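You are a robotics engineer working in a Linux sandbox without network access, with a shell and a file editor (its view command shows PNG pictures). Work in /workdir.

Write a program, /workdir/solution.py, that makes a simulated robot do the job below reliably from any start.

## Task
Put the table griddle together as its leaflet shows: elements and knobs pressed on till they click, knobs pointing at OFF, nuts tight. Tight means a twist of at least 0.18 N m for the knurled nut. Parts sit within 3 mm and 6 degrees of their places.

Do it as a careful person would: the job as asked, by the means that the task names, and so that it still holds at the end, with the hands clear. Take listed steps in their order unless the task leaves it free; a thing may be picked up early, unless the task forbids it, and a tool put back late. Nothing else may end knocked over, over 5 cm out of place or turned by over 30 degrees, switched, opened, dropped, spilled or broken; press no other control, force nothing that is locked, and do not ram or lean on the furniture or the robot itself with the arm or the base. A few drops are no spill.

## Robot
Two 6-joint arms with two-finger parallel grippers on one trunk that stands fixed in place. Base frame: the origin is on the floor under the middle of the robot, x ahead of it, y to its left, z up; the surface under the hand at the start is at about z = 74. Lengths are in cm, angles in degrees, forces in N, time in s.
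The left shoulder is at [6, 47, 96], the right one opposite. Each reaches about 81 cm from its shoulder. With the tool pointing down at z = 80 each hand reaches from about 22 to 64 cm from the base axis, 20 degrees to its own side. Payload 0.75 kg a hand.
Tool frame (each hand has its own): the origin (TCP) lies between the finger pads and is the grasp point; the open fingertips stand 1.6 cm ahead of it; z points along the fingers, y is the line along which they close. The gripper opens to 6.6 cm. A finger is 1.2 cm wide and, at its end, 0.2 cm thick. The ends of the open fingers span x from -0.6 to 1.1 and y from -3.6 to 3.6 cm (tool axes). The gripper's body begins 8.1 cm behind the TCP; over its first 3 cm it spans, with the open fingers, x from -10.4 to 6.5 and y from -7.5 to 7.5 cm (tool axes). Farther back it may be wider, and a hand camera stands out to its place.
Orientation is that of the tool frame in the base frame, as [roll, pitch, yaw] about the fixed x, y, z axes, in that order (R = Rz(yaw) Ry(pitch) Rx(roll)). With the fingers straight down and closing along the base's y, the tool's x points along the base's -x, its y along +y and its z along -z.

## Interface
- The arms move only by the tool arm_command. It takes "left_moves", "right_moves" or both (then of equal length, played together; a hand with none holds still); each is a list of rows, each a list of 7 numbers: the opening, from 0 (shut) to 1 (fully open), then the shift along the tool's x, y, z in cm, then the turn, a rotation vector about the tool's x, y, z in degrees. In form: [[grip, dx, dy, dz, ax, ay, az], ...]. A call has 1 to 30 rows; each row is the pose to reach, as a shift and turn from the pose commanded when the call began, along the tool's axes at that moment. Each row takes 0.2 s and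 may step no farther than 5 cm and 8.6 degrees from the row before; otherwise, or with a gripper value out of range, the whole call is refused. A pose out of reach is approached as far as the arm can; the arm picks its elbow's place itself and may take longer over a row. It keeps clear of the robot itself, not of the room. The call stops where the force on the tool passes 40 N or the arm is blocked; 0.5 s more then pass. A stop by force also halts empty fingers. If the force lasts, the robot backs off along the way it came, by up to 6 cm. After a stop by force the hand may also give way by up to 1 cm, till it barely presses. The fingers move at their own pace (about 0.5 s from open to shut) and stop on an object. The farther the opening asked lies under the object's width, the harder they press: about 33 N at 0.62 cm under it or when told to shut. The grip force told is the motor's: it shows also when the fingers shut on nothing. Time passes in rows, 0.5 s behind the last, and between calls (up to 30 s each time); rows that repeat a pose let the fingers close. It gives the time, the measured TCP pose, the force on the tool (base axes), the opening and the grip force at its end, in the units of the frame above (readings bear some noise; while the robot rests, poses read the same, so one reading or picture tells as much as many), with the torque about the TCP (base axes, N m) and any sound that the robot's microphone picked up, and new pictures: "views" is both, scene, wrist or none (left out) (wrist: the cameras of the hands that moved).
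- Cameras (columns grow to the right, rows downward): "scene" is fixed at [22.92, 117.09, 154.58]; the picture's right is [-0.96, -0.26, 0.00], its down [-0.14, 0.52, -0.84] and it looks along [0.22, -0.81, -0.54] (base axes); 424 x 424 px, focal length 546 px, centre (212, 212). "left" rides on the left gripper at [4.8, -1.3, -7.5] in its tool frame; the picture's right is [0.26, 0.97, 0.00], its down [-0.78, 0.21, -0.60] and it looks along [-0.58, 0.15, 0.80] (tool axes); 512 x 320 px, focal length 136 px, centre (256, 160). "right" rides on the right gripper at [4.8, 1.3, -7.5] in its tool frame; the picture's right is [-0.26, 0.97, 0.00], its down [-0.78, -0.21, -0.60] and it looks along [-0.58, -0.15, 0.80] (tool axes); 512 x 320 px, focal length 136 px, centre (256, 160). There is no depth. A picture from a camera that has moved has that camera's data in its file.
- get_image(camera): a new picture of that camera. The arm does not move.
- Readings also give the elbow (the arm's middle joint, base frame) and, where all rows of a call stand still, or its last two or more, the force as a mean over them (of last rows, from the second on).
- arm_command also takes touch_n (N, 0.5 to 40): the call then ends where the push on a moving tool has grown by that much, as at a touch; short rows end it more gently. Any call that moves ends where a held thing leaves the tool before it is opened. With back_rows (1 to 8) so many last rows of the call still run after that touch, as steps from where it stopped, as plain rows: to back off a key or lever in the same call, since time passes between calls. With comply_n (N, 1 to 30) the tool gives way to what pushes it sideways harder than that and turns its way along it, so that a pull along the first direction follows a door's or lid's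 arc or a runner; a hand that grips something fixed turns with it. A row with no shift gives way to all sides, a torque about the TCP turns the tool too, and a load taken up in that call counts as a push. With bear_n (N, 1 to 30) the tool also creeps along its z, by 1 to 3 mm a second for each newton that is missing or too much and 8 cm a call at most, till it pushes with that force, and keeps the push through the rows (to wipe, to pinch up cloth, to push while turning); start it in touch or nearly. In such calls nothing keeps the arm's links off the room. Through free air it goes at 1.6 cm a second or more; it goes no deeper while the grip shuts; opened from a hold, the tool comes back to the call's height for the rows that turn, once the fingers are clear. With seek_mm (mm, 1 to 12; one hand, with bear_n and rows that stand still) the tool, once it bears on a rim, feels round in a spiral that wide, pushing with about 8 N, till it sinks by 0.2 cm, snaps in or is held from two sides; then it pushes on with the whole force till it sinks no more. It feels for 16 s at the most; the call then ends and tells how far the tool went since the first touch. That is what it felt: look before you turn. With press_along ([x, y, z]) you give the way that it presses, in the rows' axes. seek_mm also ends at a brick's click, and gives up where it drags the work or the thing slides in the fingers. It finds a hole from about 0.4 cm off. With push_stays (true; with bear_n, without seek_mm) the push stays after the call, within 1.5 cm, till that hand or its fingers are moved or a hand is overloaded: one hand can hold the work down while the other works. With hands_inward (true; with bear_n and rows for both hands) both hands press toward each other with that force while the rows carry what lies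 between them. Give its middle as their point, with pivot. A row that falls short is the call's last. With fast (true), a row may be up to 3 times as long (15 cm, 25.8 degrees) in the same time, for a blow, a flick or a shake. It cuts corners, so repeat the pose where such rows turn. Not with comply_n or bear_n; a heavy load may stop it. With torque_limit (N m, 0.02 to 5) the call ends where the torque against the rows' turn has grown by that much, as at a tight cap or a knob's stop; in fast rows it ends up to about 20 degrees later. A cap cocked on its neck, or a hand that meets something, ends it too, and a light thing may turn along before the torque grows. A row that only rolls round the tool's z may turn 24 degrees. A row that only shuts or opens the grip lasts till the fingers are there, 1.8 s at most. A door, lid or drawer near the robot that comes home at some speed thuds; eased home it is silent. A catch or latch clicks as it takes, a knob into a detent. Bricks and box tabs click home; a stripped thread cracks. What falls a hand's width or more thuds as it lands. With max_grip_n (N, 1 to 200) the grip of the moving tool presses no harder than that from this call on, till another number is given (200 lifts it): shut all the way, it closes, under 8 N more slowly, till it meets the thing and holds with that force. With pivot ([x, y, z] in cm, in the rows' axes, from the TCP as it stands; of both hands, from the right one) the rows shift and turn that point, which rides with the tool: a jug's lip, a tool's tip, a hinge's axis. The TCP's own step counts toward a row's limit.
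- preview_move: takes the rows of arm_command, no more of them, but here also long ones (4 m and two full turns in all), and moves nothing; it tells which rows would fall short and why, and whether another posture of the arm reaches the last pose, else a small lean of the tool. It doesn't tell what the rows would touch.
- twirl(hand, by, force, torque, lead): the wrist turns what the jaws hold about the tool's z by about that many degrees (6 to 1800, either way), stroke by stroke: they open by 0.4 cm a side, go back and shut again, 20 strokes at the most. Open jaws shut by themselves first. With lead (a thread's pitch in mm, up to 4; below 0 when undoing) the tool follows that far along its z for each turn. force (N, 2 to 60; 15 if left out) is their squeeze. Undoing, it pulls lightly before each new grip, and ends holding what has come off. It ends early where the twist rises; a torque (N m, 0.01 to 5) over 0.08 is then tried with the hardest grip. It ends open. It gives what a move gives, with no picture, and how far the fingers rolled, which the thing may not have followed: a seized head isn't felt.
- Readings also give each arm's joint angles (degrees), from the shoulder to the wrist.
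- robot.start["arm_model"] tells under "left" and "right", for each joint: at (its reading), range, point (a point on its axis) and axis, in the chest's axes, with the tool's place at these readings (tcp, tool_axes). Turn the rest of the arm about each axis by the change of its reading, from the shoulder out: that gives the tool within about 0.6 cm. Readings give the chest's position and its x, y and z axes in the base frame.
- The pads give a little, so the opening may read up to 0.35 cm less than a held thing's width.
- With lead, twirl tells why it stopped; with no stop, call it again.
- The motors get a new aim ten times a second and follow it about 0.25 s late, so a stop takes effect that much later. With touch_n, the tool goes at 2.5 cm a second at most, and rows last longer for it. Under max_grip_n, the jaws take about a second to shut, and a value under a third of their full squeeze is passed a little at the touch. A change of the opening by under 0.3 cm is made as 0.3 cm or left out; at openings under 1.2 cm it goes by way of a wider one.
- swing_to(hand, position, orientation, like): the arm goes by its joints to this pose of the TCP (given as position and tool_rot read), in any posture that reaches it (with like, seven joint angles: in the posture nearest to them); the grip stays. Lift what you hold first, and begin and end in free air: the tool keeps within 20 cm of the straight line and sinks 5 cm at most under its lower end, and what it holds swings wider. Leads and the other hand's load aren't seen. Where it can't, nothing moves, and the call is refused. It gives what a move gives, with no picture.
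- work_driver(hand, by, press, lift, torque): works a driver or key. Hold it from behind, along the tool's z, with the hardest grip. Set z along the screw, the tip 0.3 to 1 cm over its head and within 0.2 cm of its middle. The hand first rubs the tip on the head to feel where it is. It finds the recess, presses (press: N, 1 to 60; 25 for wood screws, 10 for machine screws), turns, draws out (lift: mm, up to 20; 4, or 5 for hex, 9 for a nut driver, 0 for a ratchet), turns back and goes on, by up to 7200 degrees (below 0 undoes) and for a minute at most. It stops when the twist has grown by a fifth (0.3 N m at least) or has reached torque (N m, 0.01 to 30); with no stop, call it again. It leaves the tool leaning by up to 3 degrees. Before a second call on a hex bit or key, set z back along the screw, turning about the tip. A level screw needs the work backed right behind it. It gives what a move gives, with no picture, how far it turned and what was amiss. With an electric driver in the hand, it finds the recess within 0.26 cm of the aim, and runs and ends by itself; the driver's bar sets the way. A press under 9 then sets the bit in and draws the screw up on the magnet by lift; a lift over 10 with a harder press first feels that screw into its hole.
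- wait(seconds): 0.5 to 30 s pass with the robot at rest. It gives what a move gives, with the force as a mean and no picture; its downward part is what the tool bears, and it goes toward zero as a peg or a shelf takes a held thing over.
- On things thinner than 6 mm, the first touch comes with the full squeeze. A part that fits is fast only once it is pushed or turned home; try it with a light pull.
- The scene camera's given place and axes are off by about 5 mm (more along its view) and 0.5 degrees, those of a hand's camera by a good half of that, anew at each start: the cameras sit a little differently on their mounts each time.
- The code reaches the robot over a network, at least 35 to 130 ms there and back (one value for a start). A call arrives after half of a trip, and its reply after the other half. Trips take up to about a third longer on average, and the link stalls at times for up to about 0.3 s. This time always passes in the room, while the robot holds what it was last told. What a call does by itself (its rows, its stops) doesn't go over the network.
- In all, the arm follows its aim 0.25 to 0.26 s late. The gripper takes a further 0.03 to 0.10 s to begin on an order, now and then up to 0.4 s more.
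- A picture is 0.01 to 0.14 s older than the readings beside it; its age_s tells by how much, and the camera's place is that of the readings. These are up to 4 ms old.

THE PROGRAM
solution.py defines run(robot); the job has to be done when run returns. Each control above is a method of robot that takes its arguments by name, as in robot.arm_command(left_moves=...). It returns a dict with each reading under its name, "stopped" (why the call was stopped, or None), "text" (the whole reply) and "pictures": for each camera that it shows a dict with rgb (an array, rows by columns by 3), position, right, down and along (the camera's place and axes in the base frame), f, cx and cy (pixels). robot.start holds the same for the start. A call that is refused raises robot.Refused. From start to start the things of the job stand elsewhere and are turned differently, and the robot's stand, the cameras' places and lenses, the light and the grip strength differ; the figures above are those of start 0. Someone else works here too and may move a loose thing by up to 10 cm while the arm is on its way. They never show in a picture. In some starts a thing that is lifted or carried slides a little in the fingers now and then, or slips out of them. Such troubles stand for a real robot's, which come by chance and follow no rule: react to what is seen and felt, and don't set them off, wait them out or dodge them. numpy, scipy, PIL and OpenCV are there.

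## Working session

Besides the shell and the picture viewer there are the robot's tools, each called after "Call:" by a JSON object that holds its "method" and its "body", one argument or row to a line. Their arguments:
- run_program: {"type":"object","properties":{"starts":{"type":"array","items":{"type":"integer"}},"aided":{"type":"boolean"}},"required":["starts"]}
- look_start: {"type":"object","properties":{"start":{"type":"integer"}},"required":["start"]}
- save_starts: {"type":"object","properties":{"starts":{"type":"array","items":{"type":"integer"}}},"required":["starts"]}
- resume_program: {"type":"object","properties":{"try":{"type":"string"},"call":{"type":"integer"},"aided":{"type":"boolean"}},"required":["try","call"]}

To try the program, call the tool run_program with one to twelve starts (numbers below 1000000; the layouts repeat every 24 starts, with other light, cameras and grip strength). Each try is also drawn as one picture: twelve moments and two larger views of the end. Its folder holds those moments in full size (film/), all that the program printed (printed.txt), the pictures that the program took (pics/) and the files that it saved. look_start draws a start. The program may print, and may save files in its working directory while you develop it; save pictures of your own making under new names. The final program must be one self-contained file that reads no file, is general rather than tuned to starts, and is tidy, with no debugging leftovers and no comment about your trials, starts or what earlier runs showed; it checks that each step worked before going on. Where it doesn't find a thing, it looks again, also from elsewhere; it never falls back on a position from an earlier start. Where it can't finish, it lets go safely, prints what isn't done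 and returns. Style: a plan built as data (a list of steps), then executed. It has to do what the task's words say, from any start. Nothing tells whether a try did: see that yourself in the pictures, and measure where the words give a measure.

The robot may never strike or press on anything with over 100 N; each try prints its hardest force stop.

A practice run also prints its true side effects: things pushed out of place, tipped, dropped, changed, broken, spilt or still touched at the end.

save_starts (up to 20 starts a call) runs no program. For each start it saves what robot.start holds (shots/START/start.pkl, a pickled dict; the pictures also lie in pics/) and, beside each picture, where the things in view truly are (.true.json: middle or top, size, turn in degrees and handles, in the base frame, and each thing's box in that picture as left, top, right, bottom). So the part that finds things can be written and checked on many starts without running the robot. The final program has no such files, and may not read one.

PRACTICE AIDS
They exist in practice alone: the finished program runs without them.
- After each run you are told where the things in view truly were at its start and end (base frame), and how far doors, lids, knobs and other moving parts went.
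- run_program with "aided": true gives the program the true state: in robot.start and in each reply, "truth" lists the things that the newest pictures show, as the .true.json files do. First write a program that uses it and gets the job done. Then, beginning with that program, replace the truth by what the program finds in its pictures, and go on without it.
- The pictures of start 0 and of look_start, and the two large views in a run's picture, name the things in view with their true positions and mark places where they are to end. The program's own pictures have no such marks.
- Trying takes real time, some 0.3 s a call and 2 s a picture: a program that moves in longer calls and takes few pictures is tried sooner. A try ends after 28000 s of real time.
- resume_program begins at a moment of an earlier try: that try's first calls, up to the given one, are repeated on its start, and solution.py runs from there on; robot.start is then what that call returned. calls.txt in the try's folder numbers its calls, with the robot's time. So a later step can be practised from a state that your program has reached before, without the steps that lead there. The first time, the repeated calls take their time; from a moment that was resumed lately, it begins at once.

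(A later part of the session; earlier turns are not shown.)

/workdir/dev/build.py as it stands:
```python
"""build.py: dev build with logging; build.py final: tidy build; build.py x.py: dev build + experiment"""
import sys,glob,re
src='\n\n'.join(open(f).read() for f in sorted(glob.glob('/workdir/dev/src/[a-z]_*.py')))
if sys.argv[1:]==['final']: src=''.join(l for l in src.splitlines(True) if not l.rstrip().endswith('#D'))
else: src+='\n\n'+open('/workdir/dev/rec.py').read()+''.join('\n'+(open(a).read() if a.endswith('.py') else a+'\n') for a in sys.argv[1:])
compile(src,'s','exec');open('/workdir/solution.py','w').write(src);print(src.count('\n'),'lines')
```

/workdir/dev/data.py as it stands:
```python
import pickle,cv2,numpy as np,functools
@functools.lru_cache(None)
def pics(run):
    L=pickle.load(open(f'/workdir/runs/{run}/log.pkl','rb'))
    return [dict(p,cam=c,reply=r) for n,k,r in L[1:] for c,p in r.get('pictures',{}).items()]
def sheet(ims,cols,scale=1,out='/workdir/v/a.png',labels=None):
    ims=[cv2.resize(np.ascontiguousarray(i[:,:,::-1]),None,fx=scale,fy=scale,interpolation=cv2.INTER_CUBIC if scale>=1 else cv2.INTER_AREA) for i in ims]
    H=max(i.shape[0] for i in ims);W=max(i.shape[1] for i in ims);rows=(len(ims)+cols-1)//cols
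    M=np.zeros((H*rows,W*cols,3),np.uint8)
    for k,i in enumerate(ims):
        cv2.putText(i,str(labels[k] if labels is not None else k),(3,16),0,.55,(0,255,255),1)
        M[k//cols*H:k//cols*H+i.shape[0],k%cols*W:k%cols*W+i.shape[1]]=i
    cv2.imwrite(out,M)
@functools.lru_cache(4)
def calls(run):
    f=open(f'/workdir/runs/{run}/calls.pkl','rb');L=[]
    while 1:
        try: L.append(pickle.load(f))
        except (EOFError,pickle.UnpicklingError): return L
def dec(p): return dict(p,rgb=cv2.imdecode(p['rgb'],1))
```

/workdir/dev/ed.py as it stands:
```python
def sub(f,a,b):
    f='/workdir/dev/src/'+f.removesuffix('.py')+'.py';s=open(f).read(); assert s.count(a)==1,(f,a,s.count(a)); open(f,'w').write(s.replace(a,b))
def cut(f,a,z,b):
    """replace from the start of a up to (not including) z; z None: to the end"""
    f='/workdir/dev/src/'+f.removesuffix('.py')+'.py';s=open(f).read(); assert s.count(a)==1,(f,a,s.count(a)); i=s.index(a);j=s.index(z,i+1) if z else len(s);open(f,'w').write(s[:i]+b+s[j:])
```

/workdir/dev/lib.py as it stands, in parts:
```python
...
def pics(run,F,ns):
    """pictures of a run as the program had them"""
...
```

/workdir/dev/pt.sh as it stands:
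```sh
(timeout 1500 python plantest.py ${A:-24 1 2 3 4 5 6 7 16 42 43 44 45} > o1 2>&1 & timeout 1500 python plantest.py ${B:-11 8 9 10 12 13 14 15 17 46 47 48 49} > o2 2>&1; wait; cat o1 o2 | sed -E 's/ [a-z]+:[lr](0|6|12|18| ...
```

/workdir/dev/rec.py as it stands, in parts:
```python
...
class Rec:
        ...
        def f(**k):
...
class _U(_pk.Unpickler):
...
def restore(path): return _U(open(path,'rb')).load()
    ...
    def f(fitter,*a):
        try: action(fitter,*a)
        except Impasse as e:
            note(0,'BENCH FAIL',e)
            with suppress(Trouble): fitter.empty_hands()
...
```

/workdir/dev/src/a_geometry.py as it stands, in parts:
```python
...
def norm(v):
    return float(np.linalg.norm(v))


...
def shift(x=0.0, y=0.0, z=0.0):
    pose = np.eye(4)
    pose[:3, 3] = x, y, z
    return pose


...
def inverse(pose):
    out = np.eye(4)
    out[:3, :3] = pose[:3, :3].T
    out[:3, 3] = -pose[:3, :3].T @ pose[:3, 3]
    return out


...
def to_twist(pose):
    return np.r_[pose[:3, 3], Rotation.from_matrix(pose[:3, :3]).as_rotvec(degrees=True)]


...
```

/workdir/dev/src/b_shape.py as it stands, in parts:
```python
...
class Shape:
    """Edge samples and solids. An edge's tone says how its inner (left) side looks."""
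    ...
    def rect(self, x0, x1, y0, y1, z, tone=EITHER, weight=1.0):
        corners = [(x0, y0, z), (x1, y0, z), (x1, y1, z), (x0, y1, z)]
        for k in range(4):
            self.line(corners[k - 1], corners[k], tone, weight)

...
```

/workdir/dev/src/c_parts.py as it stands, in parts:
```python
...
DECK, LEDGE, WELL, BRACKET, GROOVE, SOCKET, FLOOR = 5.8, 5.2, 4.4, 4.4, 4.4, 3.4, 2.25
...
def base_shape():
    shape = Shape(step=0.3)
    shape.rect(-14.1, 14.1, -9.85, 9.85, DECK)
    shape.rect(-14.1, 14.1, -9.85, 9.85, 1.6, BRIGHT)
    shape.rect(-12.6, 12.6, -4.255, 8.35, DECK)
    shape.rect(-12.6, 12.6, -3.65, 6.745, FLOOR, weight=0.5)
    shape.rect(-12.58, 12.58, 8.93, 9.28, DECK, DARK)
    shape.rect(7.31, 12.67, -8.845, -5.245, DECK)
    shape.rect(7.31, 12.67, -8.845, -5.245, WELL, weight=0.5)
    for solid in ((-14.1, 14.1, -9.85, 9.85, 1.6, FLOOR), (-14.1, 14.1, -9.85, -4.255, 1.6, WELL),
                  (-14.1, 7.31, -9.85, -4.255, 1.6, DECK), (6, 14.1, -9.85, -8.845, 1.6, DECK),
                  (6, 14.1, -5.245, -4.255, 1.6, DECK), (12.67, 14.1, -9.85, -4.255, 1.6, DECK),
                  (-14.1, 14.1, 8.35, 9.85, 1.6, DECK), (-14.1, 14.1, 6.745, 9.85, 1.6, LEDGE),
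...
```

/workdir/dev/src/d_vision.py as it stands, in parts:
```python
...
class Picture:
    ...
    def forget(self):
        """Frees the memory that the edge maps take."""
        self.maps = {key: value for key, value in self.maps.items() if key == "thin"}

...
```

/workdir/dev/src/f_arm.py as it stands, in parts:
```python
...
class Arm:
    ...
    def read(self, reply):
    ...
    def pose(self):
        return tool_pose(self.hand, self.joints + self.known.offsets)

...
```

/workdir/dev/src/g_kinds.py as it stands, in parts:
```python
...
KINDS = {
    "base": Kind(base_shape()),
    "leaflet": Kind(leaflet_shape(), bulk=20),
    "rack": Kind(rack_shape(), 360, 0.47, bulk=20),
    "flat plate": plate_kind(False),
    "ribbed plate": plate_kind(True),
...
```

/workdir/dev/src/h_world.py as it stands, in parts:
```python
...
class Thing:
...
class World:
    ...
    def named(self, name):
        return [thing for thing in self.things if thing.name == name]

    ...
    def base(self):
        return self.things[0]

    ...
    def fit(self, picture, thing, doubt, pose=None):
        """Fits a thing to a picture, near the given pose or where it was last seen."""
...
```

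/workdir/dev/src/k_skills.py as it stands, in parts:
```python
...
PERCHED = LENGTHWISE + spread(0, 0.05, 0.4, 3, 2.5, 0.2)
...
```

View /workdir/v/a.png

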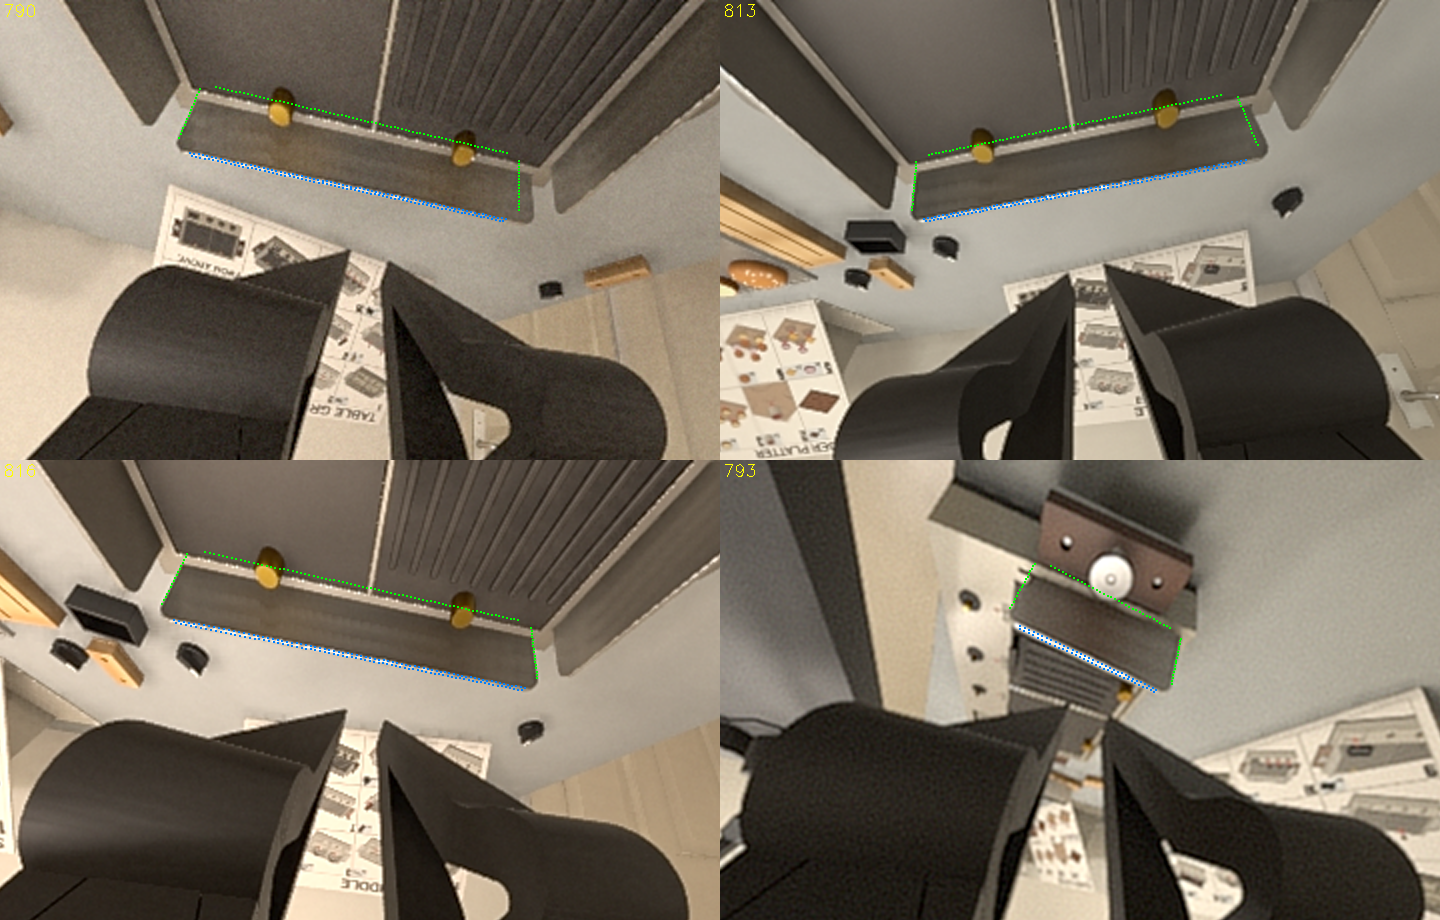

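```bash
cd /workdir/dev; cat > t7.py <<'EOF'
from lib import *
import re,sys
LOGLEVEL=0
B=KINDS['base'].shape
for run in sys.argv[1:]:
    L=calls(run);F,_,n0=restore(f'/workdir/runs/{run}/state_8.pkl');W=F.world
    K={k['n']:k for nm,k,r in L if nm=='data:fit' and k['n']>n0 and k['name']=='base'}
    G={k['n']:k for nm,k,r in L if nm=='data:fit' and 'q' not in k and k['name']=='long guard'}
    n1=restore(f'/workdir/runs/{run}/state_19.pkl')[2]
    P=pics(run,F,list(K));R=[]
    for n,k in K.items():
        p=P[n];base=Thing('base',k['cam']@k['expected']);W.things=[base]+[Thing(a,b,posture=None) for a,b in k['others']];f=[]
        for B.clearance in (0.12,-0.02): f.append(W.fit(p,base,k['doubt']))
        c=inverse(f[0].pose)@shift(0,-3,12)[:,3];d=f[1].pose@c-f[0].pose@c
        R.append([f[0].quality,f[1].quality,f[0].share,f[1].share,norm(d),np.sqrt(np.trace(f[0].covariance[:3,:3])),np.sqrt(np.trace(f[1].covariance[:3,:3]))])
        if min(G)<n<=n1:
            g=W.named('long guard')[0];new=p.pose@f[1].pose;dd=new@inverse(base.pose)
            for t in W.things: t.pose=dd@t.pose
            g.pose=new@shift(0,9.105,GROOVE);b=W.fit(p,g,PERCHED);print(' ',n,np.array(R[-1]),round(b.quality,2),to_twist(inverse(g.pose)@p.pose@b.pose))
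        p.forget()
    R=np.array(R);print(run,len(R),R.mean(0),np.sort(R[:,1])[:4],np.sort(R[:,4])[-6:],np.median(R[:,4]))
EOF
python t7.py 039_start80 039_start84 039_start85 > /tmp/a.txt & python t7.py 039_start87 039_start88 > /tmp/b.txt; wait; cat /tmp/a.txt /tmp/b.txt
```

```text
  833 [0.   0.93 0.   0.15 0.07 0.73 0.06] 0.8 [ 0.   -0.   -0.12 -0.37  0.01 -0.01]
  836 [0.   0.88 0.   0.15 0.17 0.73 0.05] 0.77 [ 0.    0.01 -0.13 -0.57  0.1  -0.  ]
039_start80 58 [0.81 0.83 0.16 0.23 0.05 0.08 0.04] [0.69 0.72 0.73 0.73] [0.17 0.17 0.19 0.22 0.31 0.38] 0.020219488362862706
  876 [0.88 0.85 0.06 0.15 0.21 0.24 0.06] 0.75 [ 0.03  0.01 -0.18  0.31  0.16 -0.  ]
039_start84 61 [0.74 0.73 0.14 0.2  0.11 0.07 0.04] [0.46 0.59 0.61 0.62] [0.26 0.29 0.47 0.58 0.69 0.71] 0.05559622926756989
  787 [0.   0.9  0.   0.15 0.2  0.73 0.06] 0.85 [ 0.06 -0.01 -0.12 -0.35 -0.   -0.  ]
  790 [0.9  0.85 0.01 0.15 2.33 0.49 0.06] 0.79 [ 0.07  0.02 -0.14 -0.69  0.02 -0.  ]
039_start85 56 [0.78 0.8  0.15 0.22 0.09 0.08 0.04] [0.66 0.67 0.69 0.7 ] [0.11 0.2  0.23 0.23 0.56 2.33] 0.028924607240160924
  780 [0.   0.9  0.   0.14 0.07 0.73 0.05] 0.76 [ 0.02  0.01 -0.13 -0.6   0.    0.  ]
  783 [0.   0.81 0.   0.16 0.21 0.73 0.06] 0.64 [ 0.04  0.04 -0.25 -1.74 -0.01  0.02]
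039_start87 58 [0.75 0.77 0.16 0.23 0.07 0.08 0.04] [0.58 0.61 0.61 0.66] [0.2  0.21 0.3  0.35 0.36 0.44] 0.033314226945319894
  813 [0.92 0.86 0.01 0.15 1.71 0.53 0.06] 0.74 [ 0.04  0.01 -0.17 -1.    0.13  0.  ]
  816 [0.69 0.62 0.19 0.25 0.01 0.06 0.07] 0.76 [ 0.04  0.02 -0.14 -0.74  0.1  -0.01]
039_start88 55 [0.8  0.8  0.16 0.23 0.07 0.06 0.04] [0.62 0.67 0.68 0.7 ] [0.08 0.08 0.14 0.15 0.31 1.71] 0.021167431464565113
```

```bash
cd /workdir/dev; python - <<'EOF'
s=open('t7.py').read()
s=s.replace("        if min(G)<n<=n1:","        if norm(d)>0.24: print('  ',n,np.array(R[-1]),f[0].pose@c-k['expected']@c,f[1].pose@c-k['expected']@c,round(k['doubt'][0,0]**.5,2))\n        if 0:")
open('t8.py','w').write(s)
EOF
python t8.py 039_start80 039_start84 038_start76 038_start79 > /tmp/a.txt & python t8.py 039_start87 039_start85 038_start74 038_start83 > /tmp/b.txt; wait; cat /tmp/a.txt /tmp/b.txt | sed 's/  */ /g'
```

```text
 563 [0.9 0.79 0.13 0.2 0.38 0.05 0.08] [-0.12 0.01 -0.08 0. ] [-0.29 0.03 0.26 0. ] 0.3
 756 [0.92 0.87 0.21 0.3 0.31 0.08 0.04] [ 0.01 -0.02 -0.12 0. ] [ 0.24 -0.05 -0.32 0. ] 0.45
039_start80 58 [0.81 0.83 0.16 0.23 0.05 0.08 0.04] [0.69 0.72 0.73 0.73] [0.17 0.17 0.19 0.22 0.31 0.38] 0.020219488362862706
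 511 [0.71 0.73 0.03 0.07 0.47 0.15 0.05] [ 0.01 -0.07 0.32 0. ] [ 0.08 0.08 -0.12 0. ] 0.15
 567 [0.8 0.76 0.13 0.18 0.69 0.11 0.05] [-0.09 -0.02 0.28 0. ] [ 0.28 -0.01 -0.31 0. ] 0.3
 625 [0.63 0.63 0.26 0.28 0.26 0.05 0.04] [-0.11 -0. -0.25 0. ] [-0.04 0.03 -0. 0. ] 0.42
 822 [0.68 0.71 0.07 0.15 0.29 0.19 0.05] [-0.03 -0.02 -0.37 0. ] [-0.06 0.04 -0.08 0. ] 0.45
 964 [0.72 0.7 0.04 0.12 0.25 0.09 0.07] [ 0.01 0.01 -0.03 0. ] [-0.02 0.11 -0.26 0. ] 0.6
 981 [0.59 0.64 0.07 0.13 0.58 0.08 0.07] [-0.35 0.43 0.29 0. ] [-0.9 0.24 0.22 0. ] 0.85
 1024 [0.65 0.46 0.07 0.27 0.71 0.14 0.06] [ 0.15 -0.61 0.28 0. ] [ 0.02 -0.59 -0.42 0. ] 0.85
039_start84 61 [0.74 0.73 0.14 0.2 0.11 0.07 0.04] [0.46 0.59 0.61 0.62] [0.26 0.29 0.47 0.58 0.69 0.71] 0.05559622926756989
 605 [0.84 0.8 0.04 0.1 0.26 0.14 0.06] [-0.09 -0.41 0.06 0. ] [-0.09 -0.38 -0.2 0. ] 0.42
 607 [0.77 0.76 0.04 0.09 0.29 0.11 0.05] [-0.08 -0.06 0.18 0. ] [-0.1 0.14 -0.03 0. ] 0.15
 883 [0.76 0.79 0.1 0.22 0.36 0.04 0.04] [-0.14 -0.14 -0.13 0. ] [0.01 0.05 0.14 0. ] 0.45
038_start76 54 [0.78 0.79 0.13 0.19 0.06 0.06 0.04] [0.66 0.71 0.72 0.74] [0.16 0.17 0.18 0.26 0.29 0.36] 0.029790292454622315
 594 [0.74 0.81 0.03 0.07 0.39 0.11 0.06] [ 0.04 -0.22 0.4 0. ] [0.01 0.03 0.09 0. ] 0.15
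 737 [0.85 0.79 0.09 0.14 0.36 0.16 0.06] [-0.01 -0.16 0.1 0. ] [-0.15 -0.12 0.44 0. ] 0.45
 829 [0.91 0.86 0.22 0.29 0.29 0.08 0.04] [-0. -0.06 -0.13 0. ] [ 0.22 -0.09 -0.32 0. ] 0.45
 1022 [0.68 0.87 0.07 0.17 0.64 0.04 0.03] [ 0.27 -0.6 -0.3 0. ] [ 0.12 0.01 -0.17 0. ] 0.42
 1031 [0.81 0.71 0.02 0.22 0.72 0.06 0.03] [-0.01 -0.11 -0.02 0. ] [-0.1 0.6 0.02 0. ] 0.15
 1038 [0.75 0.72 0.02 0.22 0.77 0.06 0.02] [-0.07 -0.1 0.07 0. ] [-0.14 0.67 0.03 0. ] 0.15
 1045 [0.81 0.65 0.08 0.16 0.64 0.04 0.03] [-0.15 0.68 0.15 0. ] [ 0.04 0.13 -0.11 0. ] 0.15
038_start79 59 [0.77 0.78 0.14 0.21 0.1 0.07 0.04] [0.64 0.65 0.71 0.71] [0.36 0.39 0.64 0.64 0.72 0.77] 0.03726346131385068
 444 [0.68 0.68 0.06 0.12 0.35 0.08 0.04] [-0.01 -0.19 0.12 0. ] [-0.04 0.06 -0.12 0. ] 0.42
 446 [0.84 0.69 0.04 0.1 0.3 0.09 0.05] [-0.03 -0.23 0.37 0. ] [ 0.03 -0.08 0.12 0. ] 0.15
 468 [0.71 0.67 0.22 0.41 0.44 0.07 0.04] [ 0.05 -0.04 0.2 0. ] [-0.13 -0.06 -0.2 0. ] 0.45
 869 [0.86 0.82 0.03 0.09 0.36 0.23 0.07] [0.03 0.05 0.11 0. ] [ 0.07 0.17 -0.22 0. ] 0.6
039_start87 58 [0.75 0.77 0.16 0.23 0.07 0.08 0.04] [0.58 0.61 0.61 0.66] [0.2 0.21 0.3 0.35 0.36 0.44] 0.033314226945319894
 790 [0.9 0.85 0.01 0.15 2.33 0.49 0.06] [ 0.22 -1.4 1.6 0. ] [ 0.06 0. -0.25 0. ] 0.45
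 882 [0.56 0.74 0.03 0.07 0.56 0.23 0.11] [ 0.29 -0.25 0.29 0. ] [ 0.18 -0.08 -0.24 0. ] 0.6
039_start85 56 [0.78 0.8 0.15 0.22 0.09 0.08 0.04] [0.66 0.67 0.69 0.7 ] [0.11 0.2 0.23 0.23 0.56 2.33] 0.028924607240160924
 778 [0.79 0.78 0.2 0.4 0.53 0.06 0.03] [ 0.32 -0.14 0.43 0. ] [ 0.14 0.08 -0.03 0. ] 0.45
 887 [0.64 0.6 0.22 0.26 0.35 0.07 0.06] [-1.16 -0.52 -0.04 0. ] [-1.13 -0.42 -0.37 0. ] 0.85
 955 [0.76 0.68 0.08 0.19 0.32 0.08 0.07] [-0.21 -0.29 -0.33 0. ] [-0.4 -0.5 -0.19 0. ] 0.85
038_start74 58 [0.81 0.8 0.16 0.22 0.06 0.06 0.04] [0.6 0.6 0.61 0.63] [0.12 0.18 0.23 0.32 0.35 0.53] 0.021371972109869963
 539 [0.81 0.82 0.04 0.11 0.38 0.15 0.05] [-0.03 -0.15 0.33 0. ] [-0.06 0.17 0.14 0. ] 0.42
 597 [0.8 0.72 0.15 0.21 0.39 0.05 0.06] [-0.06 -0.01 -0.15 0. ] [-0.16 -0.03 0.22 0. ] 0.3
 789 [0.74 0.7 0.21 0.33 0.28 0.06 0.04] [ 0.01 -0.04 -0.1 0. ] [ 0.21 -0.07 -0.29 0. ] 0.45
 859 [0.68 0.75 0.1 0.22 0.38 0.05 0.04] [0.13 0.26 0.36 0. ] [ 0. -0. 0.11 0. ] 0.45
038_start83 52 [0.78 0.77 0.16 0.22 0.06 0.06 0.04] [0.65 0.67 0.68 0.69] [0.16 0.21 0.28 0.38 0.38 0.39] 0.026790886817157883
```

```bash
cd /workdir/dev; cat > e.py <<'EOF'
from ed import *
sub('c_parts','''    shape = Shape(step=0.3)
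    shape.rect(-14.1, 14.1, -9.85, 9.85, DECK)
''','''    shape = Shape(step=0.3)
    shape.clearance = -0.02  # its rims show right beside the parts
    shape.rect(-14.1, 14.1, -9.85, 9.85, DECK)
''')
EOF
python e.py; time (A="4 42" B="11" sh pt.sh); python build.py
```

```text
 1 Traceback (most recent call last):
 1   File "/workdir/dev/plantest.py", line 26, in <module>
 1     try: getattr(w,act.__name__)(*args)
 1          ~~~~~~~~~~~~~~~~~~~~~~~^^^^^^^
 1   File "/workdir/dev/src/l_fitter.py", line 184, in draw_base
 1     self.draw_to(*self.work_pose(stages), sum(stages, []))
 1     ~~~~~~~~~~~~^^^^^^^^^^^^^^^^^^^^^^^^^^^^^^^^^^^^^^^^^^
 1   File "/workdir/dev/src/l_fitter.py", line 164, in draw_to
 1     self.clear_lane(end, then, seats)
 1     ~~~~~~~~~~~~~~~^^^^^^^^^^^^^^^^^^
 1   File "/workdir/dev/src/l_fitter.py", line 149, in clear_lane
 1     self.persist(lambda thing, choice: not thing or self.hop(thing, choice), next_in_the_way)
 1     ~~~~~~~~~~~~^^^^^^^^^^^^^^^^^^^^^^^^^^^^^^^^^^^^^^^^^^^^^^^^^^^^^^^^^^^^^^^^^^^^^^^^^^^^^
 1   File "/workdir/dev/plantest.py", line 18, in persist
 1     if action(*things()): return
 1        ~~~~~~^^^^^^^^^^^
 1   File "/workdir/dev/src/l_fitter.py", line 149, in <lambda>
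 1     self.persist(lambda thing, choice: not thing or self.hop(thing, choice), next_in_the_way)
 1                                                     ~~~~~~~~^^^^^^^^^^^^^^^
 1   File "/workdir/dev/src/k_skills.py", line 279, in hop
 1     self.pick(thing, choice.arm, choice.grip)
 1     ~~~~~~~~~^^^^^^^^^^^^^^^^^^^^^^^^^^^^^^^^
 1   File "/workdir/dev/plantest.py", line 6, in pick
 1     arm.load=thing;thing.home=thing.pose if thing.home is None else thing.home;arm.held=inverse(grip.square().pose);s.out.append(f"{thing.name.split()[0][:5]}:{arm.hand[0]}{180-tilt_of(grip.pose):.0f}"+(f"s{grip.skew}" if grip.skew else ""))
 1                                                                                                                                                                                                                               ^^^^^^^^^
 1 AttributeError: 'Grip' object has no attribute 'skew'. Did you mean: 'skewed'?
 1 Traceback (most recent call last):
 1   File "/workdir/dev/plantest.py", line 26, in <module>
 1     try: getattr(w,act.__name__)(*args)
 1          ~~~~~~~~~~~~~~~~~~~~~~~^^^^^^^
 1   File "/workdir/dev/src/l_fitter.py", line 184, in draw_base
 1     self.draw_to(*self.work_pose(stages), sum(stages, []))
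 1     ~~~~~~~~~~~~^^^^^^^^^^^^^^^^^^^^^^^^^^^^^^^^^^^^^^^^^^
 1   File "/workdir/dev/src/l_fitter.py", line 164, in draw_to
 1     self.clear_lane(end, then, seats)
 1     ~~~~~~~~~~~~~~~^^^^^^^^^^^^^^^^^^
 1   File "/workdir/dev/src/l_fitter.py", line 149, in clear_lane
 1     self.persist(lambda thing, choice: not thing or self.hop(thing, choice), next_in_the_way)
 1     ~~~~~~~~~~~~^^^^^^^^^^^^^^^^^^^^^^^^^^^^^^^^^^^^^^^^^^^^^^^^^^^^^^^^^^^^^^^^^^^^^^^^^^^^^
 1   File "/workdir/dev/plantest.py", line 18, in persist
 1     if action(*things()): return
 1        ~~~~~~^^^^^^^^^^^
 1   File "/workdir/dev/src/l_fitter.py", line 149, in <lambda>
 1     self.persist(lambda thing, choice: not thing or self.hop(thing, choice), next_in_the_way)
 1                                                     ~~~~~~~~^^^^^^^^^^^^^^^
 1   File "/workdir/dev/src/k_skills.py", line 279, in hop
 1     self.pick(thing, choice.arm, choice.grip)
 1     ~~~~~~~~~^^^^^^^^^^^^^^^^^^^^^^^^^^^^^^^^
 1   File "/workdir/dev/plantest.py", line 6, in pick
 1     arm.load=thing;thing.home=thing.pose if thing.home is None else thing.home;arm.held=inverse(grip.square().pose);s.out.append(f"{thing.name.split()[0][:5]}:{arm.hand[0]}{180-tilt_of(grip.pose):.0f}"+(f"s{grip.skew}" if grip.skew else ""))
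 1                                                                                                                                                                                                                               ^^^^^^^^^
 1 AttributeError: 'Grip' object has no attribute 'skew'. Did you mean: 'skewed'?
2971 lines
real	0m23.187s
user	0m41.842s
sys	0m2.835s
```

```bash
cd /workdir/dev; sed -i 's/f"s{grip.skew}" if grip.skew else/"s" if grip.unskewed else/' plantest.py; time (A="4 42" B="11" sh pt.sh | tail -20); python build.py
```

```text
 1 4 (52,10,-92) cpu 29 picks 31 BASE2(39,3,-65) heati:r36 BASE2(34,-6,-90) knurl:l30->(37,-8^) BASE2(55,3,-80) 
 1 42 (56,1,-90) cpu 21 picks 32 knob:r30->(70,-26) BASE2(44,0,-65) ceram:r30->(33,-12) heati:r30 BASE2(39,-9,-90) flat:l36 lock:l30->(38,-12^) side:r30 knob:r30 BASE2(57,-1,-78) 
 1 11 (58,6,-88) cpu 30 picks 33 BASE2(44,4,-110) BASE2(39,-9,-90) flat:l36 side:l36s->(41,-15^) knurl:l30->(46,15) knurl:l36->(39,-10^) greas:r30s->(40,-16^) BASE2(61,1,-76) 
2971 lines
real	0m51.049s
user	1m16.984s
sys	0m3.697s
```

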